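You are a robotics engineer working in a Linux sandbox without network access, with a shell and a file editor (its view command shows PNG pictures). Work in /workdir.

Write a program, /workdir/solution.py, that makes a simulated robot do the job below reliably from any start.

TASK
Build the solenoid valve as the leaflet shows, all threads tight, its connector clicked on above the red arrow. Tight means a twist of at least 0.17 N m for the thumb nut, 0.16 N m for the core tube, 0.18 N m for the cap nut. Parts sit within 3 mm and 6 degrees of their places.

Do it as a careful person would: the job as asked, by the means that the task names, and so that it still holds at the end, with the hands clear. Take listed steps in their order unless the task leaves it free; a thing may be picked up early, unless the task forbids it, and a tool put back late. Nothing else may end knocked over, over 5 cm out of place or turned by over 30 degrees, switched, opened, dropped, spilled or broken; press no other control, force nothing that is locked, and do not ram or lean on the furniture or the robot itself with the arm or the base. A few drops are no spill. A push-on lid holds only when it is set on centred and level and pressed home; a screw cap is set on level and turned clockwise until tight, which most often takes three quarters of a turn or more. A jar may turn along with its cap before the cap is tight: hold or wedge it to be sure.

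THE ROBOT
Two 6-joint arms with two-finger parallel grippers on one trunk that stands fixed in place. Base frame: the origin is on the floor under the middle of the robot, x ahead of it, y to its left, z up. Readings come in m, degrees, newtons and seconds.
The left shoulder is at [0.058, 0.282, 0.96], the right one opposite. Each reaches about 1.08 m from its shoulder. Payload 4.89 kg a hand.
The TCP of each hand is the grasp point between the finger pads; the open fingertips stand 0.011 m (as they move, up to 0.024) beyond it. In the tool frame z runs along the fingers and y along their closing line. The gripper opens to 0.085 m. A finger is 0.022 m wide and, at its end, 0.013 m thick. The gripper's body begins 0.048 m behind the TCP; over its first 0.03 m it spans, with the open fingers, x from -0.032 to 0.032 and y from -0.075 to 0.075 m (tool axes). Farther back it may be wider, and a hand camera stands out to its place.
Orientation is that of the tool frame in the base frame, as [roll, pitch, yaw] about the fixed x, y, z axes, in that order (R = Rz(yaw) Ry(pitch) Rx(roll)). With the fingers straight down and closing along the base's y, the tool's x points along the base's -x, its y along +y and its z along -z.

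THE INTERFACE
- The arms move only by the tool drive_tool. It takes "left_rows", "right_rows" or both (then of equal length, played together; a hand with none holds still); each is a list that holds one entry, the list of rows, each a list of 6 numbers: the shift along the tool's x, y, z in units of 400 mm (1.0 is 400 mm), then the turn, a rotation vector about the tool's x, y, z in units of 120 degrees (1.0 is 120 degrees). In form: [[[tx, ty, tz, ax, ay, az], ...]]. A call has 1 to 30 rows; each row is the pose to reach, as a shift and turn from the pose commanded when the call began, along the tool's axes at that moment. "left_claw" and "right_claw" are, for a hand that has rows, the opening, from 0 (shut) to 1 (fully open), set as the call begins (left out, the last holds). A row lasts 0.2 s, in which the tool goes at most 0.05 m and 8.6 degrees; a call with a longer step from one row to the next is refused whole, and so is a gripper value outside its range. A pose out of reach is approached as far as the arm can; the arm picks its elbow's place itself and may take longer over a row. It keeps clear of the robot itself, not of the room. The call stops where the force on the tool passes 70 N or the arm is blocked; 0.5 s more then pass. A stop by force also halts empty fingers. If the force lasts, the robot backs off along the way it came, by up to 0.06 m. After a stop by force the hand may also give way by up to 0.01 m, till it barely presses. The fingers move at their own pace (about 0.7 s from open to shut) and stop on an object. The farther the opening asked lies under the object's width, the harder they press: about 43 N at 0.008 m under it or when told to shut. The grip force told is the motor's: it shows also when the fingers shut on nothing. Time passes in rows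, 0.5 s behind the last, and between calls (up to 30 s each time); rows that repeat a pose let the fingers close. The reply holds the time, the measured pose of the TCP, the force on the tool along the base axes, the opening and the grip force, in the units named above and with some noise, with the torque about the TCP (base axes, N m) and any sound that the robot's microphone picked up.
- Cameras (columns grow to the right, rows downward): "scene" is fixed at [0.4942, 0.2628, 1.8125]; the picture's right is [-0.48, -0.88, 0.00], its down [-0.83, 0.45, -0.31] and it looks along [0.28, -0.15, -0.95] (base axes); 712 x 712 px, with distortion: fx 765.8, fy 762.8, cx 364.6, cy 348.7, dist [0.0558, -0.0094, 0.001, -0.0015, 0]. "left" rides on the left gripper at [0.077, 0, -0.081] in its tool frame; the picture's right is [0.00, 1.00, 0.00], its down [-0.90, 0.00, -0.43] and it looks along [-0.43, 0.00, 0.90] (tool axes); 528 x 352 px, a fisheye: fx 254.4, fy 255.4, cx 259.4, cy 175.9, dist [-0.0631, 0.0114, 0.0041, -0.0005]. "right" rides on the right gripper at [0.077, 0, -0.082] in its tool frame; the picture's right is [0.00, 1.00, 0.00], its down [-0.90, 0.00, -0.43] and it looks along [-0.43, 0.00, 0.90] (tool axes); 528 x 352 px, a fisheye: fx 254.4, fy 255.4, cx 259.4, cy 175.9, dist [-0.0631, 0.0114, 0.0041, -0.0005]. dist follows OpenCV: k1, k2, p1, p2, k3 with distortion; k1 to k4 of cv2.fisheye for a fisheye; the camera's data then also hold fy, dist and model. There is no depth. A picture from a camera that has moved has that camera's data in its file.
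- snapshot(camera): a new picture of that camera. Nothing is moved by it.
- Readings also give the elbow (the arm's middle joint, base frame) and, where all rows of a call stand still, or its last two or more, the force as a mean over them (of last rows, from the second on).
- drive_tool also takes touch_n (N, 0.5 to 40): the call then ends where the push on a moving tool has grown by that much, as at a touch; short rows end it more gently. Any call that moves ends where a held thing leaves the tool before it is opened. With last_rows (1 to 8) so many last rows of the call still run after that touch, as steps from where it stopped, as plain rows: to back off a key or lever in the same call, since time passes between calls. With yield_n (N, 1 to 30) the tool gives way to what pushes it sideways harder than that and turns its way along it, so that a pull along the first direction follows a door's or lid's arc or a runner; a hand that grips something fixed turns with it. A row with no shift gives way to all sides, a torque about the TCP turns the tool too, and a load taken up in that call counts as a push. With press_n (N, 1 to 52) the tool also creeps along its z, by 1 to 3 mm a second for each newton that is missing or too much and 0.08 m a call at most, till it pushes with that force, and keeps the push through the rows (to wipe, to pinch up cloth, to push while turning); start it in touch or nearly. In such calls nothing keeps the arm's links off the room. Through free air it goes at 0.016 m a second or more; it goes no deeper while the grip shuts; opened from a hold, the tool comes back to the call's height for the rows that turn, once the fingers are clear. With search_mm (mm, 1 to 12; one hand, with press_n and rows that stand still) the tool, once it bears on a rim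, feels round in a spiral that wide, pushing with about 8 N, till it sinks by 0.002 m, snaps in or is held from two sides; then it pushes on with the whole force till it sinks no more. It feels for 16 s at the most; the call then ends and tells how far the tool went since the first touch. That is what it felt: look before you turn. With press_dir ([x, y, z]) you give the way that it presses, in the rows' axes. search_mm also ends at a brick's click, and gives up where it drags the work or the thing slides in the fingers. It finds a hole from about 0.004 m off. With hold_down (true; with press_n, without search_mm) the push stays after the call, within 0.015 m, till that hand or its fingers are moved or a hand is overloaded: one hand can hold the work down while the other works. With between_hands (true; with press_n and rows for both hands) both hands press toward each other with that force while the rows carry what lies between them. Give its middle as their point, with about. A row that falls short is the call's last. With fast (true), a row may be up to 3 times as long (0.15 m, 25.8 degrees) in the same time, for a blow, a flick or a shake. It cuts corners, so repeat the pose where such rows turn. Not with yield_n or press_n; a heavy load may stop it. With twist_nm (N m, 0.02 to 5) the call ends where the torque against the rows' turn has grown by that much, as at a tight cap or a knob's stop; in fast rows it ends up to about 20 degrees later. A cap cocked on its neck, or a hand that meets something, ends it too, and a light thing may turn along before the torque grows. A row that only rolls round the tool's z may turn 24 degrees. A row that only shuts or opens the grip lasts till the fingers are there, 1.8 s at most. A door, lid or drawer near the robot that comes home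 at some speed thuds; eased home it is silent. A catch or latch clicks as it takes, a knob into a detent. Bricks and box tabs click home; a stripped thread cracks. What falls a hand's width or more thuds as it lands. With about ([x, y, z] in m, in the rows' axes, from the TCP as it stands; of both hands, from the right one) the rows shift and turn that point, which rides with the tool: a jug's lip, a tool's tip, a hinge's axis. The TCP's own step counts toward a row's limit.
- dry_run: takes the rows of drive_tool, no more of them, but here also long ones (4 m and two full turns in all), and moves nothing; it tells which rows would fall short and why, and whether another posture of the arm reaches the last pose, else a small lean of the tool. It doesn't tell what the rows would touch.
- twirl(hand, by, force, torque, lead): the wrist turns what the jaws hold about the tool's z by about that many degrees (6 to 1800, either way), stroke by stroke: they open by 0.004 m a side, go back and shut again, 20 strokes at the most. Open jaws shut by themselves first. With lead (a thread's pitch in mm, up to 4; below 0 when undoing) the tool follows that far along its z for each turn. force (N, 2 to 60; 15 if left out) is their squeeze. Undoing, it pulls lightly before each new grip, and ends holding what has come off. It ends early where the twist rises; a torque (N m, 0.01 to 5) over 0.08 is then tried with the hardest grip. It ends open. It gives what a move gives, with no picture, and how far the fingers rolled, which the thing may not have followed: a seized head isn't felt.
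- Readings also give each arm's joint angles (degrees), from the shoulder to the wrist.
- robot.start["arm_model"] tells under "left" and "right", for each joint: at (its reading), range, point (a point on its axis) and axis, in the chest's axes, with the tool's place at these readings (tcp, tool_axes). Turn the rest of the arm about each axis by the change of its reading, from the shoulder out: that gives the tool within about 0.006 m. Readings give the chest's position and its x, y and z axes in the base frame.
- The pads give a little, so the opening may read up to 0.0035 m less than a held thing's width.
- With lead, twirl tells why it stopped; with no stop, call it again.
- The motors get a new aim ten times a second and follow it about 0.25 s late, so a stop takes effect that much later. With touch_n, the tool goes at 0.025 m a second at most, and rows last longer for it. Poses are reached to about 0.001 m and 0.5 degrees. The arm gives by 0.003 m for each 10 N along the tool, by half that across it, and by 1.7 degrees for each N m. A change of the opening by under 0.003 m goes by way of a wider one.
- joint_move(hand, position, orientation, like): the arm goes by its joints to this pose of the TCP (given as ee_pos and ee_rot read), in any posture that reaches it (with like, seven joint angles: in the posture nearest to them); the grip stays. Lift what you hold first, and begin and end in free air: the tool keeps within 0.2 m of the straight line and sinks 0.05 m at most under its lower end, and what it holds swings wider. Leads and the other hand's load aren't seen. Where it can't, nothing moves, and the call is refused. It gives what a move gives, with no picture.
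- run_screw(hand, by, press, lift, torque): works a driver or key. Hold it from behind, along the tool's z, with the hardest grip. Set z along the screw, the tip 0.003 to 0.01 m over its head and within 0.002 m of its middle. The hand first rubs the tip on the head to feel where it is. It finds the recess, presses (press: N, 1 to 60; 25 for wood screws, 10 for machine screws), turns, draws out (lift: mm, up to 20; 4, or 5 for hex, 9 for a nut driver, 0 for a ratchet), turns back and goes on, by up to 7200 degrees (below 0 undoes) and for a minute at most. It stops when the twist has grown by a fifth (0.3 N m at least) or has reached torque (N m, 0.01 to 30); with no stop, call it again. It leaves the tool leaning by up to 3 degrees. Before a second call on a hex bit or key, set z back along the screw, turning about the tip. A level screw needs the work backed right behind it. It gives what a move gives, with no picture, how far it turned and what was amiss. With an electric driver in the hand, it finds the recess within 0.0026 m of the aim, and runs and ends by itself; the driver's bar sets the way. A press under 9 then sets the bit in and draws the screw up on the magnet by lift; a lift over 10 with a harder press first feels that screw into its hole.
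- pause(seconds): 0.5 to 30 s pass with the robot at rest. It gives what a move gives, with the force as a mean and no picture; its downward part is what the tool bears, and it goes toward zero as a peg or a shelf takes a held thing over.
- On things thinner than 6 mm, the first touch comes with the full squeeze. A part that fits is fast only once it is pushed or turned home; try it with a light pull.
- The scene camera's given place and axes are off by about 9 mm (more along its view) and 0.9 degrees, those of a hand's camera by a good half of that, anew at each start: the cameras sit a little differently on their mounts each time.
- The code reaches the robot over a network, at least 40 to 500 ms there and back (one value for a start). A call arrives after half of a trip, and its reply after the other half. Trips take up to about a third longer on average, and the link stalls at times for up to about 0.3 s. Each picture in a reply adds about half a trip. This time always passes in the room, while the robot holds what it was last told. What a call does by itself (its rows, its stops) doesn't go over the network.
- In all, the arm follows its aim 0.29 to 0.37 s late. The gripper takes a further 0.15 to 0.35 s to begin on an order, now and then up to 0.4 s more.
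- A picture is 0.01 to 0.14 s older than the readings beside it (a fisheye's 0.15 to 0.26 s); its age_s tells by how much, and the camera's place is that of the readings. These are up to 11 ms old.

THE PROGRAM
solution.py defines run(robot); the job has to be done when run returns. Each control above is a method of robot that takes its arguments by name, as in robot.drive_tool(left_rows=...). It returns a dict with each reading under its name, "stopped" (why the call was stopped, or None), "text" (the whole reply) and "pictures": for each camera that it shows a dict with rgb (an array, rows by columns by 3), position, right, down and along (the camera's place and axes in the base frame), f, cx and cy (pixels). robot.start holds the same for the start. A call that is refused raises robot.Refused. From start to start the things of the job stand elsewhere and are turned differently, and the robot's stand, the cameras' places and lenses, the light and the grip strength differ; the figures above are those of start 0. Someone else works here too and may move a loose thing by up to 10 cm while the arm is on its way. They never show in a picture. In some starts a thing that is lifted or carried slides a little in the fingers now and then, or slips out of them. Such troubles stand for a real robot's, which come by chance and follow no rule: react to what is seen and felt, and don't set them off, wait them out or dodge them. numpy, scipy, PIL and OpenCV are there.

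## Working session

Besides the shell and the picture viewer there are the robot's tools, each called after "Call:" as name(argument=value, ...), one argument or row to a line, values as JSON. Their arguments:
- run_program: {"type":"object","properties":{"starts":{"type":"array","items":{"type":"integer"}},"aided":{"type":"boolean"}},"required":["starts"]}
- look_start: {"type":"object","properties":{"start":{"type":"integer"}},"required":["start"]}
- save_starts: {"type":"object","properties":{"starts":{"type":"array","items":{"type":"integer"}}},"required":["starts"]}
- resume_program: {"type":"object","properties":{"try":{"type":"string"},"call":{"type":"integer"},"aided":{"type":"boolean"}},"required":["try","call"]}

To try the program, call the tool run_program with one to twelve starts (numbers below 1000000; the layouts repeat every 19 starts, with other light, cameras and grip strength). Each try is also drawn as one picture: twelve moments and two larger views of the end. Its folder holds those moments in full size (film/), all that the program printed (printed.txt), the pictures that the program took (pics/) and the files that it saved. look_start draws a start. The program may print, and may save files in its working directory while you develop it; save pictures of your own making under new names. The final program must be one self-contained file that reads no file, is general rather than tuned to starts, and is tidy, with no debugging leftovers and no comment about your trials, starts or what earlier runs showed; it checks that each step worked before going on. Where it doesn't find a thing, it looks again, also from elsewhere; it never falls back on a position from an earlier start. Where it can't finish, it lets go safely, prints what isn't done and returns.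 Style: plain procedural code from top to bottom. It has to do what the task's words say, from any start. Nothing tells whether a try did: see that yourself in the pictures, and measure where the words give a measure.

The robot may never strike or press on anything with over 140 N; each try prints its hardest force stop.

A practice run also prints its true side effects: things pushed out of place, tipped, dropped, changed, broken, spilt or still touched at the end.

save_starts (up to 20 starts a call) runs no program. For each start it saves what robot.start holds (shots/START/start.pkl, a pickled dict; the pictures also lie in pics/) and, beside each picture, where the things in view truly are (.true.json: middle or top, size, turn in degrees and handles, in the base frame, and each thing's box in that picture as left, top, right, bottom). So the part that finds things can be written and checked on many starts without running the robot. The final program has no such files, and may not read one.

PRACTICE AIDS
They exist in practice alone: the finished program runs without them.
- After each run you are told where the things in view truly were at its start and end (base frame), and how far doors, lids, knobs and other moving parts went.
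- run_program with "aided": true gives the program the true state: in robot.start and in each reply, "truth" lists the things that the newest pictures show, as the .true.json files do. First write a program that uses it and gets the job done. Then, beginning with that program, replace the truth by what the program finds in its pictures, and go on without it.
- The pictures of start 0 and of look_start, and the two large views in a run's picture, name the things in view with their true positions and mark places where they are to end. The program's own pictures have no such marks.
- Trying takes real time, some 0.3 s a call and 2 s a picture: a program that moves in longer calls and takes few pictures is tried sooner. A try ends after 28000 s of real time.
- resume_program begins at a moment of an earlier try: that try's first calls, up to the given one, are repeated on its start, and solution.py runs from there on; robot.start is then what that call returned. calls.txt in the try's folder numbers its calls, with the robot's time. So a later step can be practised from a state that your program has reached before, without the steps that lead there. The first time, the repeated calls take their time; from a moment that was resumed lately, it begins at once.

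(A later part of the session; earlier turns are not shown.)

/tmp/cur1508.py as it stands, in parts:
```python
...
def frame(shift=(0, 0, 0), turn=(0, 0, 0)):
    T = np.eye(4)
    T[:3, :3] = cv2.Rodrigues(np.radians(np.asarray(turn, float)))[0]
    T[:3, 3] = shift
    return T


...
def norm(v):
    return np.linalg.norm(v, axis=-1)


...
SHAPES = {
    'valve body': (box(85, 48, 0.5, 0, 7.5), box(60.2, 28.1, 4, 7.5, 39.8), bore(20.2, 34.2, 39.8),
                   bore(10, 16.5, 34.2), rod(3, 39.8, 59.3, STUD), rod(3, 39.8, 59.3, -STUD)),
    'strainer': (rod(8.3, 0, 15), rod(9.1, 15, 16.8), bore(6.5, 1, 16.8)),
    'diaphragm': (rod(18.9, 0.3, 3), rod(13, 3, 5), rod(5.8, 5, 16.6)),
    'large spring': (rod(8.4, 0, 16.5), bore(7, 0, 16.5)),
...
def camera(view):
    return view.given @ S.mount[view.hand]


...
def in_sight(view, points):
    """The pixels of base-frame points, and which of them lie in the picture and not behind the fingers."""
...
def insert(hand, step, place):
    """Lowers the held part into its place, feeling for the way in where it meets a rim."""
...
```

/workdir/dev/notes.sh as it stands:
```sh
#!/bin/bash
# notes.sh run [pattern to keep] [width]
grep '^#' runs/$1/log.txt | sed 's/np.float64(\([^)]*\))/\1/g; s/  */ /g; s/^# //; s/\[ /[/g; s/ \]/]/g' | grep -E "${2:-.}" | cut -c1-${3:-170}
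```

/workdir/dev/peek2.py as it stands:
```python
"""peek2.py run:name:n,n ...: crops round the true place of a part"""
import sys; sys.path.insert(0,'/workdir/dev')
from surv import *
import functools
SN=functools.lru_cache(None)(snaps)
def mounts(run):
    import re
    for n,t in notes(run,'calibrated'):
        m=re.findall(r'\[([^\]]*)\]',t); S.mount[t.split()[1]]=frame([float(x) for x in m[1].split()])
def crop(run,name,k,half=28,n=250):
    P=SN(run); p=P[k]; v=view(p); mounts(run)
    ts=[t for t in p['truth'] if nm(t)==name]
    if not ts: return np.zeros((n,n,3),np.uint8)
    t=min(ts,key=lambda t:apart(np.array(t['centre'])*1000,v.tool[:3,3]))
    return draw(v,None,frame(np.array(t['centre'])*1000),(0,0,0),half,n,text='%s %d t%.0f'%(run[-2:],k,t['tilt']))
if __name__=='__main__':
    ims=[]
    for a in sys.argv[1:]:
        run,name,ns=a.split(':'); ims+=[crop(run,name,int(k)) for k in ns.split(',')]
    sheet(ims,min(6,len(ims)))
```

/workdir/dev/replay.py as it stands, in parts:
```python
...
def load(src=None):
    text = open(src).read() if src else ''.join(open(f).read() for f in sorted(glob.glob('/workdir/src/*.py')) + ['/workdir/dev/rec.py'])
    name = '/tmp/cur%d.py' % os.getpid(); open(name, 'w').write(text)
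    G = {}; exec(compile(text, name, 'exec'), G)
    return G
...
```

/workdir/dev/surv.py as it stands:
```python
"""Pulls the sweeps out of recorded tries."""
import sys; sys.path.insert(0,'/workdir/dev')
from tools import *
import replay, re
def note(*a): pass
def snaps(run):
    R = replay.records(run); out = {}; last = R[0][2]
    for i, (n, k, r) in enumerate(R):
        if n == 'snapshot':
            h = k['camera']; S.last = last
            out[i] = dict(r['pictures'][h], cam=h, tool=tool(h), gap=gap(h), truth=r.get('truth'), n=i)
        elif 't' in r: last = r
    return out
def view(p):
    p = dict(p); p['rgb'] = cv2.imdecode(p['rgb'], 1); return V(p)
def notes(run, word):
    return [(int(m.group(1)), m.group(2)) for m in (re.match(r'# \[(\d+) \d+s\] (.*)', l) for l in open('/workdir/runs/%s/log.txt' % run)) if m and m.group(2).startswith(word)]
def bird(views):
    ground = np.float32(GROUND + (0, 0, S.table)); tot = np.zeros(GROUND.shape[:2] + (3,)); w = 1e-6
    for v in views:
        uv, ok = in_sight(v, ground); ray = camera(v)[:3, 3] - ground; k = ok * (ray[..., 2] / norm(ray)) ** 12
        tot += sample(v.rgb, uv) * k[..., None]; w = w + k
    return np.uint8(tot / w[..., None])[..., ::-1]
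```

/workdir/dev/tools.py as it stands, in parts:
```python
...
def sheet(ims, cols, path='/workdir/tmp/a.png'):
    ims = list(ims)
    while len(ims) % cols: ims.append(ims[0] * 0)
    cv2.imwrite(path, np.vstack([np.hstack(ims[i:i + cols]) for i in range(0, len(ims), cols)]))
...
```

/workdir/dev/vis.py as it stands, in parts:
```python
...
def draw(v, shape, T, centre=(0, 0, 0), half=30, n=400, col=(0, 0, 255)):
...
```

```bash
cd /workdir; cat dev/replay.py dev/mock.py dev/scramble.py dev/mks.py tmp/m1.py tmp/m2.py; cat dev/plan_test.py
```

```text
"""replay(run, upto=None, src=None): runs the code against a recorded try; returns its globals."""
import sys, glob, os, pickle, time, cv2, numpy as np
class Stop(BaseException): pass
def records(run):
    out = []
    for name in sorted(glob.glob('/workdir/runs/%s/calls*.pkl' % run)):
        with open(name, 'rb') as f:
            while True:
                try: out.append(pickle.load(f))
                except (EOFError, pickle.UnpicklingError): break
    return out
def decoded(r):
    r = dict(r); r['pictures'] = {c: dict(p, rgb=cv2.imdecode(p['rgb'], 1)) for c, p in r.get('pictures', {}).items()}
    return r
class Tape:
    class Refused(Exception): pass
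    def __init__(self, run, upto):
        self.recs = records(run); self.start = decoded(self.recs[0][2]); self.i = 0; self.upto = upto or 10 ** 9; self.warned = 0
    def __getattr__(self, name):
        def call(**kw):
            self.i += 1
            if self.i >= len(self.recs) or self.i > self.upto: raise Stop('end of tape at %d' % self.i)
            n, k, r = self.recs[self.i]
            if n != name or set(k) != set(kw): raise Stop('diverged at %d: %s %s vs %s %s' % (self.i, name, list(kw), n, list(k)))
            for key in k:
                if 'rows' in key and abs(np.array(k[key][0][-1]) - kw[key][0][-1]).max() > 0.02 and self.warned < 3:
                    self.warned += 1; print('rows differ at', self.i)
            if 'refused' in r: raise self.Refused(r['refused'])
            return decoded(r)
        return call
def load(src=None):
    text = open(src).read() if src else ''.join(open(f).read() for f in sorted(glob.glob('/workdir/src/*.py')) + ['/workdir/dev/rec.py'])
    name = '/tmp/cur%d.py' % os.getpid(); open(name, 'w').write(text)
    G = {}; exec(compile(text, name, 'exec'), G)
    return G
def replay(run, upto=None, src=None, G=None, show=True):
    G = G or load(src)
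    if show: G['OUT'] = lambda a, text: print('[%d]' % G['S'].robot.n, text)
    try: G['_run'](G['Spy'](Tape(run, upto), False))
    except Stop as e: print(e)
    return G
if __name__ == '__main__':
    replay(sys.argv[1], int(sys.argv[2]) if len(sys.argv) > 2 else None)
"""A crude stand-in for the robot, to shake out logic errors."""
import sys, json, pickle, time, math, cv2, numpy as np, traceback
sys.path.insert(0, '/workdir/dev')
import replay
from scipy.spatial.transform import Rotation
from types import SimpleNamespace as NS
COL = {'valve body': (200, 160, 70), 'strainer': (190, 190, 185), 'diaphragm': (35, 35, 35), 'large spring': (170, 170, 175), 'bonnet': (205, 165, 75), 'thumb nut': (180, 180, 185),
       'plunger': (160, 160, 170), 'small spring': (170, 170, 175), 'core tube': (200, 190, 150), 'coil': (40, 40, 45), 'coil ring': (50, 50, 50), 'cap nut': (190, 60, 50), 'connector': (45, 45, 45)}
EDGE=[-606,-550,-703,-603,-591,-587,-706,-600,-700,-685,-602,-654,-560,-556,-646,-604,-697,-565,-542]
NOM = np.eye(4); NOM[:3, :3] = np.array([[0, 1, 0], [-.9022, 0, -.4313], [-.4313, 0, .9022]]).T; NOM[:3, 3] = [77.2, 0, -81.5]
class Mock:
    class Refused(Exception): pass
    def __init__(self, G, k, seed=0):
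        self.G = g = NS(**G); self.edge = EDGE[k]; self.rng = np.random.default_rng(seed + k)
        st = pickle.load(open('/workdir/shots/%d/start.pkl' % k, 'rb')); T = json.load(open('/workdir/shots/%d/pics/000_scene.true.json' % k))['things']
        self.things = []
        for t in T:
            n = t['name'].replace('valve bonnet', 'bonnet').replace('valve coil', 'coil')
            if n in g.SHAPES:
                self.things.append(NS(name=n, built=None, pose=g.frame(np.r_[np.array(t['centre'][:2]) * 1000, 740], (0, 0, t['yaw'])) @ g.frame((0, {'connector': 5.5, 'coil': 13.5}.get(n, 0), 0))))
        self.valve = [t for t in self.things if t.name == 'valve body'][0]
        self.tool = {}; self.yaw = {}; self.gap = {}; self.held = {}; self.t = 0; self.st = st; self.events = {}; self.hook = None; self.carries = 0
        self.mount = {h: g.frame(self.rng.normal(0, 2.5, 3), self.rng.normal(0, 0.3, 3)) for h in g.HANDS}
        for h in g.HANDS:
            P = g.frame(np.array(st[h + '_ee_pos']) * 1000); P[:3, :3] = Rotation.from_euler('xyz', st[h + '_ee_rot'], degrees=True).as_matrix()
            self.tool[h] = P; self.yaw[h] = math.degrees(math.atan2(-P[0, 1], P[1, 1])); self.gap[h] = 85.; self.held[h] = None
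        self.start = dict(st, **self.reply())
    def say(self, *a):
        key = ' '.join(map(str, a[:3]))
        if self.events.get(key, -99) < self.t - 20: print('   MOCK [%d]' % getattr(getattr(self.G.S, 'robot', None), 'n', 0), *a)
        self.events[key] = self.t
    def reply(self, stopped=None, text=''):
        r = {'t': round(self.t, 1), 'stopped': stopped, 'text': text + ('\nstopped: ' + stopped if stopped else ''), 'pictures': {}}
        for h, P in self.tool.items():
            r.update({h + '_ee_pos': np.round(P[:3, 3] / 1000, 4).tolist(), h + '_ee_rot': np.round(Rotation.from_matrix(P[:3, :3]).as_euler('xyz', degrees=True), 1).tolist(), h + '_finger_gap': self.gap[h] / 1000, h + '_finger_force': 0,
                      h + '_contact_force': [0, 0, 0], h + '_wrist_torque': [0, 0, 0], h + '_joint angles': [0] * 6 + [self.yaw[h] * (1 if h == 'left' else -1)]})
        return r
    def settle(self, part):
        g = self.G; part.built = None
        rel = g.inv(self.valve.pose) @ part.pose
        for s in g.STEPS:
            if s.name == part.name and g.apart(rel[:3, 3], (s.x, s.y)) < 2.5 and rel[2, 3] < s.stop + 3 and g.tilt_of(rel) < 5:
                part.built = s; part.pose = self.valve.pose @ g.frame((s.x, s.y, s.stop if s.tips else s.seat), (0, 0, g.yaw_of(rel))); part.rel = g.inv(self.valve.pose) @ part.pose
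                return
        mid = g.apply(part.pose, g.cloud(g.SHAPES[part.name], 3)); drop = mid[:, 2].min() - 740; mid = mid.mean(0)
        if drop > 3: self.say('dropped', part.name, 'by %.0f' % drop)
        tilt = g.tilt_of(part.pose); rest = min(g.rest_poses(part.name), key=lambda p: abs(g.tilt_of(p) - tilt))
        if g.tilt_of(rest) < 5: part.pose = g.frame(np.r_[mid[:2], 740], (0, 0, g.yaw_of(part.pose))) @ g.frame(-np.r_[g.cloud(g.SHAPES[part.name], 3).mean(0)[:2], 0])
        else: part.pose = g.frame(np.r_[mid[:2], 740], (0, 0, math.degrees(math.atan2(part.pose[1, 2], part.pose[0, 2]) - math.atan2(rest[1, 2], rest[0, 2])))) @ rest
    def claw(self, h, want):
        g = self.G
        if want > self.gap[h]:
            if self.held[h]: part, self.held[h] = self.held[h][0], None; self.settle(part)
            self.gap[h] = want; return
        if self.held[h]: return
        best = None
        for t in self.things:
            P = g.apply(g.inv(self.tool[h]) @ t.pose, g.cloud(g.SHAPES[t.name], 1.0)); tip = g.tip_reach(max(want, 10))
            P = P[(abs(P[:, 0]) < 11) & (P[:, 2] < tip) & (P[:, 2] > tip - 37) & (abs(P[:, 1]) < self.gap[h] / 2)]
            if len(P) and np.ptp(P[:, 1]) > want and (best is None or np.ptp(P[:, 1]) > best[0]): best = (np.ptp(P[:, 1]), t, (P[:, 1].max() + P[:, 1].min()) / 2)
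        if best:
            w, t, y = best; rel = g.frame((0, -y, 0)) @ g.inv(self.tool[h]) @ t.pose; self.held[h] = (t, rel); self.gap[h] = w - 0.2; t.built = None; t.pose = self.tool[h] @ rel; self.carries += 1
        else: self.gap[h] = want
    def blocked(self, h, P):
        g = self.G
        if self.held[h]:
            part, rel = self.held[h]; pose = P @ rel; loc = g.inv(self.valve.pose) @ pose
            if g.apply(pose, g.cloud(g.SHAPES[part.name], 3))[:, 2].min() < 739: return True
            for s in g.STEPS:
                if s.name == part.name and g.apart(loc[:3, 3], (s.x, s.y)) < 4 and loc[2, 3] < s.stop - 0.8: return True
    def check(self, h):
        g = self.G; P = self.tool[h]
        pts = g.apply(P, g.cloud(g.hand_shape(self.gap[h] + 0.6), 4))
        if pts[:, 2].min() < 739.5: self.say('hand', h, 'in table')
        if ((pts[:, 0] > 1120 + (pts[:, 2] - 740) / 1.9) & (pts[:, 2] < 1005)).any(): self.say('hand', h, 'in leaflet')
        if self.held[h]: load = g.apply(self.held[h][0].pose, g.cloud(g.SHAPES[self.held[h][0].name], 3))
        for t in self.things:
            if self.held[h] and t is self.held[h][0]: continue
            if g.norm(t.pose[:3, 3] - P[:3, 3]) < 260:
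                if g.inside(g.SHAPES[t.name], g.apply(g.inv(t.pose), pts), 0.8).any(): self.say('hand', h, 'hits ' + t.name)
                if self.held[h] and not t.built and t is not self.valve and g.inside(g.SHAPES[t.name], g.apply(g.inv(t.pose), load), 0.5).any(): self.say('load', h, 'hits ' + t.name)
        other = self.tool[g.HANDS[h == 'left']]
        if g.apart(other[:3, 3], P[:3, 3]) < 200: self.say('hands', 'near', 'each other')
    def drive_tool(self, **kw):
        g = self.G; stopped = None; text = ''
        for h in g.HANDS:
            if h + '_rows' not in kw: continue
            rows = kw[h + '_rows'][0]; assert 1 <= len(rows) <= 30, len(rows)
            Ts = [np.eye(4)] + [g.frame(np.array(r[:3]) * 400, np.array(r[3:]) * 120) for r in rows]
            for a, b in zip(Ts, Ts[1:]):
                d = g.inv(a) @ b; rv = Rotation.from_matrix(d[:3, :3]).as_rotvec(degrees=True)
                if g.norm(d[:3, 3]) > 50 or g.norm(rv) > (24 if g.norm(rv[:2]) < 0.01 and g.norm(d[:3, 3]) < 0.01 else 8.6): raise self.Refused('step too long %s %s' % (d[:3, 3], rv))
            if h + '_claw' in kw: self.claw(h, kw[h + '_claw'] * 85)
            P0 = self.tool[h].copy(); self.t += 0.7 + 0.2 * len(rows)
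            if 'press_n' in kw:
                if self.held[h] and self.held[h][0].name == 'connector' and kw['press_n'] > 12:
                    text = 'heard: snap'; part, rel = self.held[h]; self.tool[h][2, 3] -= part.pose[2, 3] - 740 - 86.6; part.pose = self.tool[h] @ rel
                continue
            for a, b in zip(Ts, Ts[1:]):
                d = g.inv(a) @ b; n = max(1, math.ceil(g.norm(d[:3, 3]) / (0.5 if 'touch_n' in kw else 12)))
                for i in range(1, n + 1):
                    P = P0 @ a @ g.frame(d[:3, 3] * i / n, Rotation.from_matrix(d[:3, :3]).as_rotvec(degrees=True) * i / n)
                    if P[2, 3] < self.tool[h][2, 3] - 0.1 and self.blocked(h, P):
                        stopped = 'the force on the tool changed by as much as was asked'
                        if 'touch_n' not in kw: self.say('crash', h, '')
                        break
                    yaw = self.yaw[h] + g.wrap(math.degrees(math.atan2(-P[0, 1], P[1, 1])) - self.yaw[h])
                    lean = math.degrees(math.atan2(-P[2, 0], -P[2, 2]))
                    if hasattr(g.S, 'shoulder') and g.wrist_joints(h, np.r_[P[:3, 3], yaw, lean], -3) is None: self.say('out of reach', h, '', P[:3, 3], yaw, lean)
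                    self.tool[h] = P; self.yaw[h] = yaw
                    if self.held[h]:
                        self.held[h][0].pose = P @ self.held[h][1]
                        for t in self.things:
                            if t.built: t.pose = self.valve.pose @ t.rel
                    if 'touch_n' not in kw or i == n: self.check(h)
                if stopped: break
                if self.hook and self.held[h]:
                    stopped = self.hook(self, h)
                    if stopped: break
            if len(rows) > 1 and not stopped and g.norm(Ts[-1][:2, 3]) > 0.01: self.tool[h][:2, 3] += self.rng.normal(0, 0.2, 2)
        return self.reply(stopped, text)
    def twirl(self, hand, by, lead=0, torque=0, force=15):
        g = self.G; self.t += 30; P = self.tool[hand]
        for t in self.things:
            if t.built and t.built.tips and g.apart(t.pose[:3, 3], P[:3, 3]) < 3 and abs(P[2, 3] - 24 - 740 - t.built.tips) < 6:
                d = min(by / 360 * lead if by > 0 else by / 360 * abs(lead), t.pose[2, 3] - 740 - t.built.seat); t.pose[2, 3] -= d; t.rel[2, 3] -= d; P[2, 3] -= d; self.gap[hand] = g.grip_width(t) + 12
                if t.name == 'cap nut' and d and t.pose[2, 3] - 740 - t.built.seat < 0.01:
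                    c = [c for c in self.things if c.name == 'coil'][0]; c.rel = c.rel @ g.frame(turn=(0, 0, -3.5)); c.pose = self.valve.pose @ c.rel
                r = self.reply('the twist at the wrist rose to the torque asked for' if t.pose[2, 3] - 740 - t.built.seat < 0.01 else None); r['fingers rolled'] = d * 360
                return r
        self.gap[hand] = 0.2
        return self.reply('the grip shut on nothing')
    def pause(self, seconds): self.t += seconds; return self.reply()
    def snapshot(self, camera):
        g = self.G; h = camera; self.t += 0.3; given = self.tool[h] @ NOM; eye = given @ self.mount[h]; E = g.inv(eye); K = 2
        v = NS(dist=np.array([-0.0631, 0.0114, 0.0041, -0.0005]), focal=np.array([254.4, 255.4]) * K, centre=(np.array([259.4, 175.9]) + 0.5) * K - 0.5)
        if not hasattr(Mock, 'rays'):
            u = np.stack(np.meshgrid(np.arange(528.), np.arange(352.)), -1); d = (u - (259.4, 175.9)) / (254.4, 255.4); r = g.norm(d) + 1e-9; a = r.copy(); k = v.dist
            for _ in range(8): a = r / (1 + a ** 2 * (k[0] + a ** 2 * (k[1] + a ** 2 * (k[2] + a ** 2 * k[3]))))
            Mock.rays = np.dstack([d / r[..., None] * np.sin(a)[..., None], np.cos(a)])
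        R = Mock.rays @ eye[:3, :3].T; s = (740 - eye[2, 3]) / np.minimum(R[..., 2], -1e-3); X = eye[:3, 3] + R * s[..., None]
        img = np.where(((X[..., 0] > 570) & (X[..., 0] < 1120) & (X[..., 1] < 680) & (X[..., 1] > self.edge))[..., None], np.uint8([70, 125, 100]), np.uint8([190, 170, 150])); img = cv2.resize(img, None, fx=K, fy=K)
        def poly(P, col):
            Q = g.apply(E, P)
            if (Q[:, 2] > 0.3 * g.norm(Q)).all(): cv2.fillConvexPoly(img, cv2.convexHull(np.int32(g.pixels(v, Q) * 16)), [float(c) for c in np.clip(col, 0, 255)], shift=4)
        def paint(shape, pose, col):
            e = g.apply(g.inv(pose), eye[:3, 3]); up = e[2] > max(p[6] for p in shape) / 2
            for i, p in sorted(enumerate(shape), key=lambda ip: (ip[1][6] + 0.1 * (ip[1][7] < 0) - 0.0001 * math.dist(ip[1][:2], e[:2])) * (1 if up else -1)):
                rim = g.outline(p, 2)[0]; ends = [g.apply(pose, np.c_[rim, np.full(len(rim), z)]) for z in p[5:7]]
                if p[7] > 0: poly(np.vstack(ends), np.array(col) * (0.6 + 0.07 * i) - 5)
                if e[2] > p[6] or e[2] < p[5]: poly(ends[int(e[2] > p[6])], (np.array(col) * (1 + 0.1 * (i % 2)) + 25) * (1 if p[7] > 0 else 0.35))
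        for t in sorted(self.things, key=lambda t: -g.apart((self.valve if t.built else t).pose[:3, 3], eye[:3, 3]) + (t.built.seat / 1000 if t.built else 0) + 1000 * any(x and x[0] is t for x in self.held.values())):
            if t.built and t.built.name in ('strainer',) and any(o.built and o.name == 'diaphragm' for o in self.things): continue
            paint(g.SHAPES[t.name], t.pose, COL[t.name])
            if t is self.valve and g.apply(g.inv(t.pose), eye[:3, 3])[1] < -20: poly(g.apply(t.pose, np.array([(-8, -33, 7.5), (8, -33, 7.5), (0, -46, 7.5)])), (200, 30, 30))
        for side in (-1, 1):
            tip = g.tip_reach(self.gap[h]); b = g.box(11, 6.5, 1, tip - 40, tip, 0, side * (self.gap[h] / 2 + 6.5)); rim = g.outline(b, 3)[0]
            poly(g.apply(self.tool[h], np.vstack([np.c_[rim, np.full(len(rim), z)] for z in b[5:7]])), (30, 30, 30))
        img = cv2.GaussianBlur(cv2.resize(img, None, fx=1 / K, fy=1 / K, interpolation=cv2.INTER_AREA), (0, 0), 0.5)
        r = self.reply(); r['pictures'] = {h: dict(rgb=img, position=given[:3, 3] / 1000, right=given[:3, 0], down=given[:3, 1], along=given[:3, 2], f=254.4, fy=255.4, cx=259.4, cy=175.9, dist=v.dist)}
        r['truth'] = [dict(name={'bonnet': 'valve bonnet', 'coil': 'valve coil'}.get(t.name, t.name), centre=g.apply(t.pose, np.array([0, -{'connector': 5.5, 'coil': 13.5}.get(t.name, 0), 0])) / 1000, yaw=g.yaw_of(t.pose), tilt=g.tilt_of(t.pose), foot_top_z=[t.pose[2, 3] / 1000]) for t in self.things]
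        return r
def trial(k, show=('TROUBLE', 'drag'), hook=None, prepare=None, seed=0):
    G = replay.load(); m = Mock(G, k, seed); m.hook = hook; t0 = time.time()
    if prepare: prepare(m)
    like, could = G['likeness'], G['could_be']; G['colour_fit'] = lambda *a: 1.0
    def near(name, p): return any(t.name == name and G['apart'](t.pose[:3, 3], p) < (70 if name in ('valve body', 'bonnet', 'coil') else 25) for t in m.things)
    G['has_bright_rim'] = lambda v, pose: near('strainer', pose[:3, 3])
    G['could_be'] = lambda v, place, names: [n for n in names if near(n, place)]
    G['OUT'] = lambda a, text: (show is None or a[0] in show or ' restage ' in text) and print('  [%d]' % G['S'].robot.n, text)
    try: G['_run'](G['Spy'](m, False))
    except BaseException: print(traceback.format_exc()[-1200:])
    print('layout', k, 'built', sum(bool(t.built) for t in m.things), 'calls', G['S'].robot.n, 't %.0f' % m.t, 'cpu %.0f' % (time.time() - t0), flush=True)
    return G, m
if __name__ == '__main__':
    for k in sys.argv[1:]:
        if k != '-v': trial(int(k), None if '-v' in sys.argv else ('TROUBLE', 'drag'))
VALVES = %s
SCRAMBLE = %s
_plain = _run
def topple(name):
    step = [s for s in STEPS if s.name == name][0]
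    part = [t for t in S.things if t.name == name][0]
    maps = terrain([part]); offers = []
    for hand in HANDS:
        for yaw in grip_yaws(part):
            for lean in (-45, -35):
                stance, worth = grip_at(part, yaw, lean)
                space = worth > 1 and room(hand, stance, opening_for(part), maps)
                end = stance + (0, 0, 22, 0, 72)
                if space and all(wrist_joints(hand, s, 5) is not None for s in (stance + (0, 0, 40, 0, 0), end)) and room(hand, end, 40, maps) >= 4:
                    offers.append((worth + 3 * math.log(space), hand, stance, end))
    _, hand, stance, end = max(offers, key=lambda o: o[0])
    take(hand, part, stance)
    shift(hand, (0, 0, 25), 8)
    end[2] = stance[2] + 25
    follow(hand, resampled(np.array([stance_of(hand), end]), 10, 7)[1:])
    low = apply(tool(hand) @ part.in_tool, cloud(SHAPES[name], 3))[:, 2].min() - S.table
    shift(hand, (0, 0, -min(low - 8, tool(hand)[2, 3] - S.table - 33)), 4, touch_n=4)
    let_go(hand); shift(hand, (0, 0, 60), 15)
    part.pose = landing(name, part.pose)
def _run(robot):
    body = [t for t in robot.start['truth'] if t['name'] == 'valve body'][0]
    layout = int(np.argmin([math.dist(body['centre'][:2], v) for v in VALVES]))
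    if layout not in SCRAMBLE: return _plain(robot)
    begin(robot); survey()
    for name in SCRAMBLE[layout]:
        try: topple(name)
        except (Trouble, robot.Refused, ValueError, IndexError) as e: note('NOTOPPLE', name, e); make_safe()
    S.troubles = 1
    for name in SCRAMBLE[layout]:
        step = [s for s in STEPS if s.name == name][0]
        for attempt in range(3):
            if S.last['t'] > 2400: return
            try:
                if S.troubles: survey()
                if name == 'thumb nut': S.things = [t for t in S.things if t.name != name] + sorted((t for t in S.things if t.name == name), key=lambda t: -tilt_of(t.pose))[:1]
                hand, yaw = fetch(step); part = S.held[hand]
                note('STOOD', name, _true(name, part.pose[:3, 3]))
                let_go(hand); S.troubles = 0
                break
            except (Trouble, robot.Refused) as e:
                note('TROUBLE', name, e); S.troubles += 1; make_safe()
import json, sys
V=[[round(x,3) for x in [t for t in json.load(open('/workdir/shots/%d/pics/000_scene.true.json'%k))['things'] if t['name']=='valve body'][0]['centre'][:2]] for k in range(19)]
open('/workdir/tmp/scr.py','w').write(open('/workdir/dev/scramble.py').read()%(V,sys.argv[1])); print(V)
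import sys; sys.path.insert(0,'/workdir/dev')
from mock import *
trial(int(sys.argv[1]), None)
import sys; sys.path.insert(0,'/workdir/dev')
import mock, replay, glob, resource
from mock import *
text=''.join(open(f).read() for f in sorted(glob.glob('/workdir/src/*.py'))+['/workdir/dev/rec.py','/workdir/tmp/scr.py'])
import os; N='/tmp/m2_%d.py'%os.getpid(); open(N,'w').write(text)
L=replay.load; replay.load=lambda: L(N)
def prep(m): m.start['truth']=m.snapshot('left')['truth']
trial(int(sys.argv[1]), ('TROUBLE','drag','NOTOPPLE','STOOD','found','tighten'), prepare=prep)
print(resource.getrusage(0).ru_maxrss//1024)
import sys; sys.path.insert(0, '/workdir/dev')
from tools import *
EDGE=[-606,-550,-703,-603,-591,-587,-706,-600,-700,-685,-602,-654,-560,-556,-646,-604,-697,-565,-542]
def note(*a): print('   ', *a)
def setup(k):
    st = pickle.load(open('/workdir/shots/%d/start.pkl' % k, 'rb')); T = json.load(open('/workdir/shots/%d/pics/000_scene.true.json' % k))['things']
    S.wall = EDGE[k] - 55
    chest = np.array(st['chest position'])
    things = [new_thing(nm(t), truth_pose(t)) for t in T if nm(t) in SHAPES]
    vars(S).update(last=st, table=740, done=0, things=things, ruled_out=[], sighted={}, level=dict.fromkeys(HANDS, 740), disturbed=False,
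        valve=[t for t in things if t.name == 'valve body'][0], held=dict.fromkeys(HANDS),
        shoulder={h: 1000 * (chest + st['arm_model'][h]['point'][0]) for h in HANDS},
        clutter=np.float32(np.clip(1.9 * (GROUND[..., 0] - 1120), 0, 280)), area=cv2.boundingRect(np.float32([t.pose[:2, 3] for t in things])))
if __name__ == '__main__':
  for k in map(int, sys.argv[1:]):
    setup(k); t0 = time.time(); out = []
    for step in STEPS:
        hands = builders(step, S.valve.pose)
        parts = [t for t in S.things if t.name == step.name]
        if not parts: out.append(step.name + ' MISSING'); continue
        part = parts[0]
        S.doubted = []
        if not hands: out.append(step.name + ' NOBUILDER')
        else:
            try: h, a, y, b = plan_move(part, step, None); b is None or out.append('%s restage %s lean %d by %.0f' % (step.name, h[0], a[4], apart(a, b)))
            except Trouble as e: out.append(step.name + ' FAIL')
        S.things = [t for t in S.things if t is not part]; S.done += 1; S.valve.extra = built(STEPS[:S.done])
    print(k, '%.1fs' % (time.time() - t0), '; '.join(out))
```

```bash
cd /workdir; export OMP_NUM_THREADS=1; python3 dev/peek2.py "018_start38:plunger:140,142,160,162,195,197" "018_start45:plunger:209,211,224,226" "018_start38:plunger:230,232" "018_start42:strainer:216,218,237,239" "018_start45:strainer:163,165,185,187" "018_start42:cap nut:367,369,400,402,425,427,388,390,500,502"
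```

```text
(no output)
```

View /workdir/tmp/a.png

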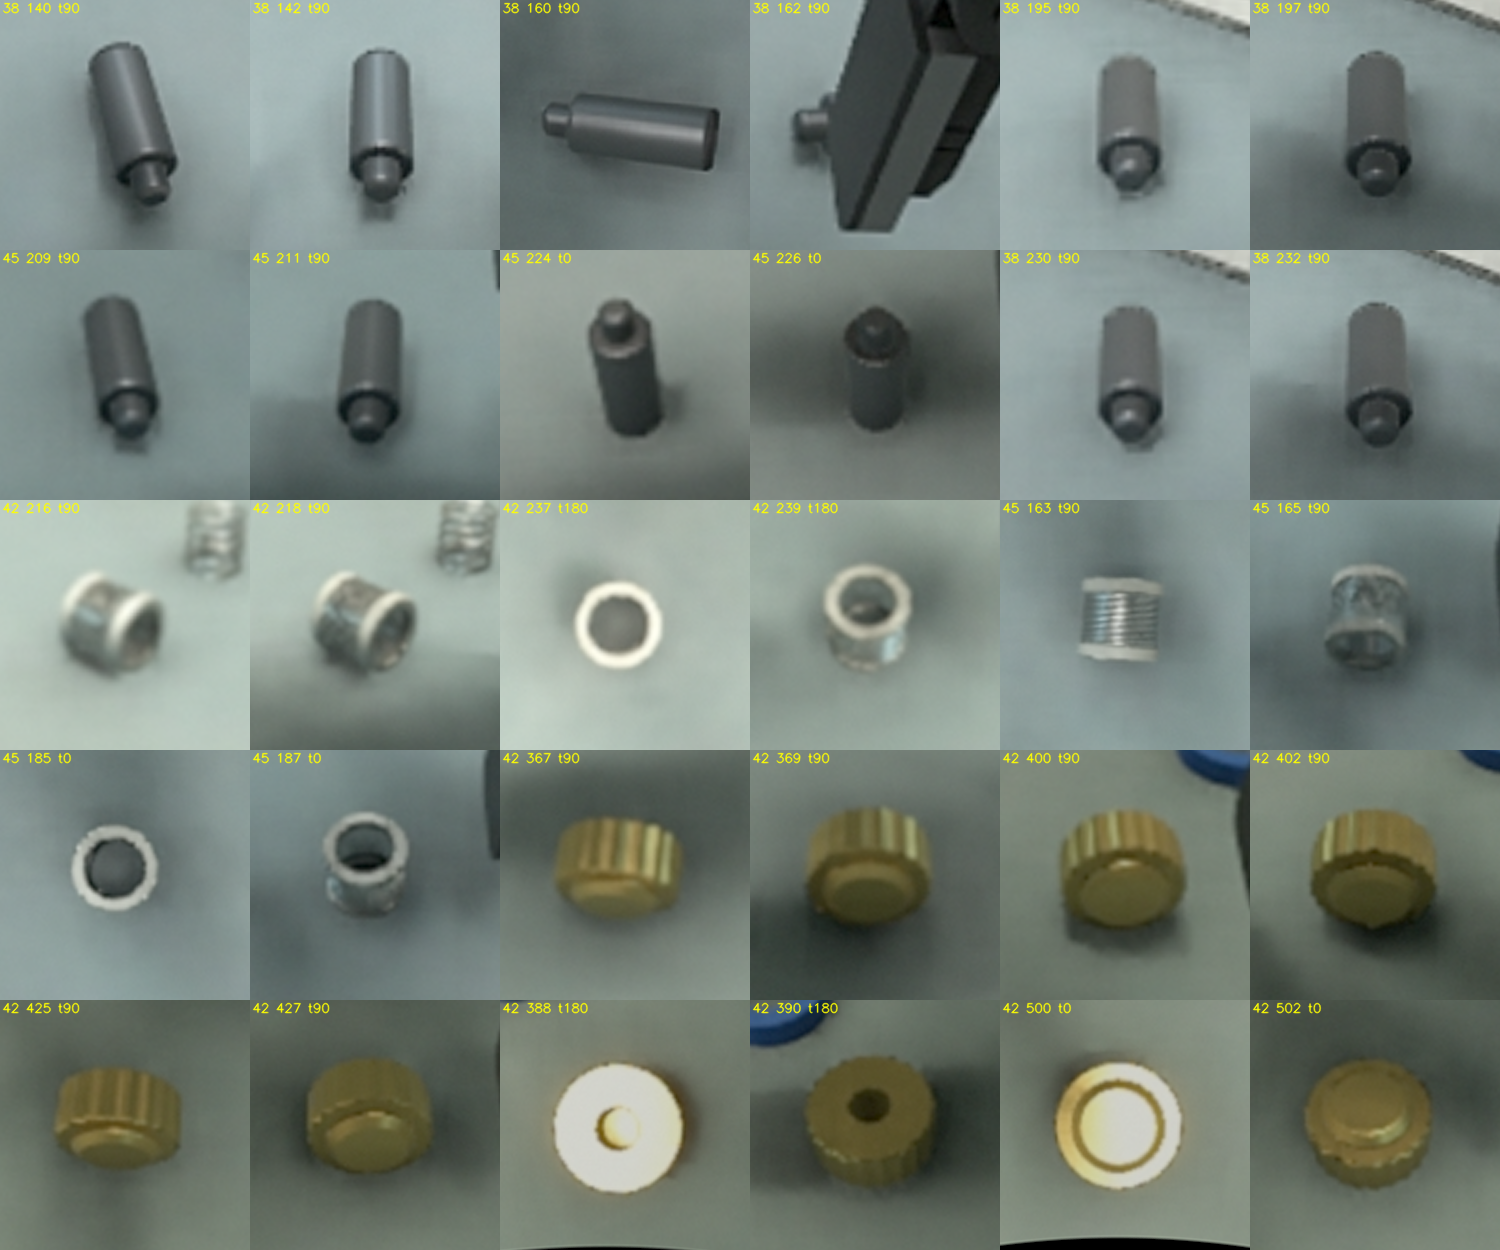

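```bash
cd /workdir; dev/notes.sh 018_start30 'seen|TROUBLE|plan|examined|found|wall|calib|drag' 190 | head -90; python3 - <<'E'
import json
for t in json.load(open('/workdir/shots/11/pics/000_scene.true.json'))['things']: print(t['name'], [round(x*1000) for x in t['centre']], t.get('size'), round(t['yaw']))
E
```

```text
[3 6s] wall -646.0 0.64 0.15 
[34 64s] seen valve body 0.41 [782.15 -56.22 740.] 82 0 <true [780. -51. 740.] yaw -97 tilt 0>
[51 114s] calibrated left [779.09 -51.11 740.04] 82.99 [2.77 2.94 2.26] [0.63 0.72 0.75 0.72 0.7 0.76 0.73 0.71] <true [780. -51. 740.] yaw -97 tilt 0>
[68 154s] calibrated right [779.74 -50.99 739.72] -97.09 [-0.92 -1.02 2.7] [0.73 0.74 0.73 0.73 0.66 0.66 0.74 0.73] <true [780. -51. 740.] yaw -97 tilt 0>
[68 154s] seen coil ring 0.8 [754.4 -281.13 740.] 0 0 <true [754. -281. 740.] yaw -55 tilt 0>
[68 154s] seen diaphragm 0.74 [880.72 -8.44 740.] 0 0 <true [880. -8. 740.] yaw -70 tilt 0>
[68 154s] seen strainer 0.68 [690.41 -91.66 740.] 0 0 <true [690. -92. 740.] yaw -147 tilt 0>
[68 154s] seen bonnet 0.64 [771.03 143.61 740.] -4 0 <true [772. 143. 740.] yaw 175 tilt 0>
[68 154s] seen core tube 0.53 [868.54 -238.09 740.] 0 0 <true [868. -238. 740.] yaw 24 tilt 0>
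[68 154s] seen coil 0.53 [932.78 -144.64 740.] -20 0 <true [932. -143. 740.] yaw -20 tilt 0>
[68 154s] seen thumb nut 0.38 [711.21 211.62 740.] 0 0 <true [712. 212. 740.] yaw 117 tilt 0>
[68 154s] seen large spring 0.37 [785.29 252.12 740.] 0 0 <true [786. 252. 740.] yaw 171 tilt 0>
[68 154s] seen connector 0.36 [985.2 -276.41 740.] 60 0 <true [984. -275. 740.] yaw 59 tilt 0>
[68 154s] seen cap nut 0.35 [674.72 -256.57 740.] 0 0 <true [675. -257. 740.] yaw -106 tilt 0>
[68 154s] seen small spring 0.3 [801.33 -272.16 740.] 0 0 <true [800. -272. 740.] yaw -19 tilt 0>
[68 154s] seen thumb nut 0.3 [942.67 28.68 740.] 0 0 <true [943. 29. 740.] yaw -94 tilt 0>
[68 154s] plan strainer build left [690.41 -91.66 774.75 0. 0.] -20.0 None 
[73 197s] examined strainer 0.54 [0. 0. 0.14 0.04 0.11 0.06 0.12 0.24] 
[73 197s] found strainer [689.25 -91.91 740.04] -0.0 0 <true [690. -92. 740.] yaw -147 tilt 0>
[73 197s] plan strainer build left [689.25 -91.91 774.79 0. 0.] -20.0 None 
[94 232s] plan diaphragm restage right [880.02 -4.5 774.62 -80. -15.] None [861.37 83.76 774.32 -110. -15.] 
[100 248s] examined diaphragm 0.77 [0.17 0.34 0.02] 
[100 248s] found diaphragm [880.06 -7.64 739.72] -0.0 0 <true [880. -8. 740.] yaw -70 tilt 0>
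[100 248s] plan diaphragm restage right [879.37 -3.7 774.34 -80. -15.] None [861.37 83.76 774.32 -110. -15.] 
[107 268s] plan diaphragm build left [860.72 79.66 772.3 0. 0.] -20.0 None 
[113 281s] examined diaphragm 0.77 [0.09 0.22 0.] 
[113 281s] found diaphragm [860.36 79.62 740.04] -0.0 0 <true [861. 79. 740.] yaw -99 tilt 0>
[113 281s] plan diaphragm build left [860.36 79.62 772.64 0. 0.] -20.0 None 
[133 315s] plan large spring build left [785.29 252.12 767.74 -70. 0.] -50.0 None 
[137 322s] examined large spring 0.11 [0. 0.03 0. 0. 0.03] 
[137 322s] TROUBLE large spring the large spring is not where it seemed to be 
[167 380s] seen valve body 0.68 [780.57 -51.3 740.] 83 0 <true [780. -51. 740.] yaw -97 tilt 0>
[167 380s] seen coil ring 0.75 [754.06 -281.11 740.] 0 0 <true [754. -281. 740.] yaw -55 tilt 0>
[167 380s] seen core tube 0.61 [869.02 -237.86 740.] 0 0 <true [868. -238. 740.] yaw 24 tilt 0>
[167 380s] seen bonnet 0.59 [771.28 142.4 740.] -4 0 <true [772. 143. 740.] yaw 175 tilt 0>
[167 380s] seen coil 0.42 [933.11 -143.86 740.] -21 0 <true [932. -143. 740.] yaw -20 tilt 0>
[167 380s] seen thumb nut 0.38 [711.44 211.16 740.] 0 0 <true [712. 212. 740.] yaw 117 tilt 0>
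[167 380s] seen cap nut 0.35 [674.56 -256.71 740.] 0 0 <true [675. -257. 740.] yaw -106 tilt 0>
[167 380s] seen large spring 0.35 [736. 321.5 740.] 0 0 <true [736. 321. 740.] yaw 175 tilt 0>
[167 380s] seen connector 0.32 [986.13 -275.91 740.] 62 0 <true [984. -275. 740.] yaw 59 tilt 0>
[167 380s] seen small spring 0.29 [801.43 -271.8 740.] 0 0 <true [800. -272. 740.] yaw -19 tilt 0>
[167 380s] seen thumb nut 0.23 [942.61 28.46 740.] 0 0 <true [943. 29. 740.] yaw -94 tilt 0>
[167 380s] plan large spring build left [736. 321.5 767.74 0. 0.] -20.0 None 
[180 442s] examined large spring 0.13 [0. 0.07 0.03 0.05 0.03] 
[180 442s] TROUBLE large spring the large spring is not where it seemed to be 
[210 500s] seen valve body 0.73 [780.1 -51.34 740.] 83 0 <true [780. -51. 740.] yaw -97 tilt 0>
[210 500s] seen coil ring 0.77 [754.05 -281.51 740.] 0 0 <true [754. -281. 740.] yaw -55 tilt 0>
[210 500s] seen coil 0.68 [932.1 -144.94 740.] -21 0 <true [932. -143. 740.] yaw -20 tilt 0>
[210 500s] seen bonnet 0.62 [770.24 143.72 740.] 176 0 <true [772. 143. 740.] yaw 175 tilt 0>
[210 500s] seen core tube 0.55 [868.71 -238.19 740.] 0 0 <true [868. -238. 740.] yaw 24 tilt 0>
[210 500s] seen connector 0.52 [984.91 -277.23 740.] 60 0 <true [984. -275. 740.] yaw 59 tilt 0>
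[210 500s] seen thumb nut 0.41 [712.19 210.73 740.] 0 0 <true [712. 212. 740.] yaw 117 tilt 0>
[210 500s] seen small spring 0.34 [800.12 -272.42 740.] 0 0 <true [800. -272. 740.] yaw -19 tilt 0>
[210 500s] seen plunger 0.32 [1099.22 -254.89 740.] 0 0 
[210 500s] seen thumb nut 0.25 [942.51 28.11 740.] 0 0 <true [943. 29. 740.] yaw -94 tilt 0>
[210 500s] seen large spring 0.13 [735.72 321.21 740.] 0 0 <true [736. 321. 740.] yaw 175 tilt 0>
[210 500s] plan large spring build left [735.72 321.21 767.74 0. 0.] -20.0 None 
[223 560s] examined large spring 0.19 [0. 0.08 0.03 0.05 0.08] 
[223 560s] found large spring [737.11 313.14 748.44] 92.8 90 <true [736. 321. 740.] yaw 175 tilt 0>
[223 560s] plan large spring restage left [736.8 334.14 768.46 -89.16 24.] None [739.71 340.02 761.41 90.84 -66.] 
[231 587s] plan large spring build left [740.2 317.42 767.74 90. 0.] 40.0 None 
[236 593s] examined large spring 0.34 [0. 0.1 0.04 0.07 0.13] 
[236 593s] found large spring [739.55 309.61 748.44] -93.7 90 <true [740. 318. 738.] yaw 0 tilt 90>
[236 593s] plan large spring restage left [738.86 330.6 768.46 -88.11 24.] None [739.34 340.01 761.41 91.89 -66.] 
[245 624s] plan large spring build left [738.94 318.79 767.74 90. 0.] 40.0 None 
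[250 631s] examined large spring 0.34 [0. 0.15 0.03 0.06 0.02 0.11] 
[250 631s] found large spring [737.77 319.51 740.04] 0.0 0 <true [739. 320. 740.] yaw 167 tilt 0>
[250 631s] plan large spring build left [737.77 319.51 767.79 90. 0.] 40.0 None 
[269 670s] plan bonnet build left [770.24 143.72 772.58 -70. 0.] 17.45 None 
[273 675s] examined bonnet 0.61 [] 
[273 675s] found bonnet [771.55 143.4 740.04] 176.0 0 <true [772. 143. 740.] yaw 175 tilt 0>
[273 675s] plan bonnet build left [771.55 143.4 772.62 -70. 0.] 17.0 None 
[303 729s] plan thumb nut restage left [937.81 29.82 775.99 -20. 15.] None [875.3 101.71 775.99 -20. 15.] 
[307 736s] examined thumb nut 0.44 [0.02 0. 0.05 0.1 0. 0.12] 
[307 736s] found thumb nut [942.33 29. 740.04] 0.0 0 <true [943. 29. 740.] yaw -94 tilt 0>
[307 736s] plan thumb nut restage left [939.12 32.83 776.03 -50. 15.] None [876.79 103.83 775.99 -50. 15.] 
[314 754s] plan thumb nut build left [881.27 100.74 773.96 -50. 0.] -50.0 None 
[318 759s] examined thumb nut 0.22 [0.02 0.03 0.03 0.09] 
[318 759s] found thumb nut [881.12 100.23 740.04] 0.0 0 <true [881. 100. 740.] yaw -95 tilt 0>
[318 759s] plan thumb nut build left [881.12 100.23 774. -50. 0.] -50.0 None 
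[359 1002s] plan thumb nut build left [712.19 210.73 773.96 10. 0.] 10.0 None 
[363 1009s] examined thumb nut 0.46 [0.05 0. 0.03 0.04 0.11] 
[363 1009s] found thumb nut [711.07 212.13 740.04] -0.0 0 <true [712. 212. 740.] yaw 117 tilt 0>
[363 1009s] plan thumb nut build left [711.07 212.13 774. 10. 0.] 10.0 None 
[408 1256s] plan plunger restage right [1086.96 -265.17 773.46 -140. -57.] None [867.74 -370.28 773.46 -140. -57.] 
[415 1273s] examined plunger 0.38 [0.02 0. 0.11 0.05] 
[415 1273s] found plunger [1099.16 -251.66 739.72] -0.0 0 <true [1099. -252. 740.] yaw 130 tilt 0>
[415 1273s] TROUBLE plunger no way to take hold of the plunger 
[448 1338s] seen valve body 0.6 [779.94 -51.51 740.] 83 0 <true [780. -51. 740.] yaw -97 tilt 0>
[448 1338s] seen coil ring 0.76 [754.23 -281.14 740.] 0 0 <true [754. -281. 740.] yaw -55 tilt 0>
valve body [780, -51, 770] [0.17, 0.096, 0.06] -97
strainer [690, -92, 748] [0.018, 0.018, 0.017] -147
diaphragm [880, -8, 748] [0.038, 0.038, 0.017] -70
large spring [786, 252, 748] [0.017, 0.017, 0.017] 171
valve bonnet [772, 143, 755] [0.12, 0.056, 0.03] 175
plunger [1099, -252, 759] [0.014, 0.014, 0.039] 130
small spring [800, -272, 747] [0.012, 0.012, 0.015] -19
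valve coil [927, -156, 761] [0.044, 0.071, 0.042] -20
coil ring [754, -281, 744] [0.032, 0.032, 0.009] -55
thumb nut [712, 212, 751] [0.025, 0.025, 0.022] 117
thumb nut [943, 29, 751] [0.025, 0.025, 0.022] -94
core tube [868, -238, 777] [0.034, 0.034, 0.074] 24
cap nut [675, -257, 747] [0.028, 0.028, 0.015] -106
connector [989, -278, 755] [0.026, 0.033, 0.03] 59
```

```bash
cd /workdir; export OMP_NUM_THREADS=1; grep -n 'snap' runs/018_start30/log.txt | awk -F'[: ]' '{printf "%s ", $2}' | cut -c1-900; echo; python3 dev/peek2.py "018_start30:large spring:135,137,178,180,221,223,234,236,248,250" "018_start30:plunger:413,415"; cp tmp/a.png tmp/b.png; cat > tmp/t.py <<'E'
import sys; sys.path.insert(0,'/workdir/dev')
from peek2 import *
run='018_start30'; P=SN(run); mounts(run)
ims=[]
for k in sorted(P):
    if k<215:
        v=view(P[k]); p=np.array([1099,-252,755.])
        if in_sight(v,p)[1]: ims.append(draw(v,SHAPES['plunger'],frame((1099,-252,740)),(0,0,15),90,240,text='%d d%.0f'%(k,norm(camera(v)[:3,3]-p))))
print(len(ims)); sheet(ims[:24],6)
E
python3 tmp/t.py
```

```text
3 6 8 10 12 14 16 18 21 23 25 27 29 31 34 37 39 41 43 45 47 49 51 54 56 58 60 62 64 66 68 71 73 77 79 92 94 97 100 111 113 118 120 131 133 135 137 140 142 144 146 148 150 152 155 157 159 161 163 165 167 170 172 174 176 178 180 183 185 187 189 191 193 195 198 200 202 204 206 208 210 213 215 217 219 221 223 234 236 248 250 254 257 267 269 271 273 278 280 301 303 305 307 316 318 324 326 357 359 361 363 368 370 406 408 412 415 419 421 423 425 427 429 431 435 437 439 442 444 446 448 451 453 455 457 459 461 465 467 469 471 473 475 477 481 483 485 487 490 492 494 497 499 501 503 505 507 511 513 515 517 519 521 523 526 528 530 532 535 537 539 

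9Traceback (most recent call last):
  File "/workdir/dev/peek2.py", line 19, in <module>
    run,name,ns=a.split(':'); ims+=[crop(run,name,int(k)) for k in ns.split(',')]
                                    ~~~~^^^^^^^^^^^^^^^^^
  File "/workdir/dev/peek2.py", line 11, in crop
    P=SN(run); p=P[k]; v=view(p); mounts(run)
                 ~^^^
KeyError: 413
```

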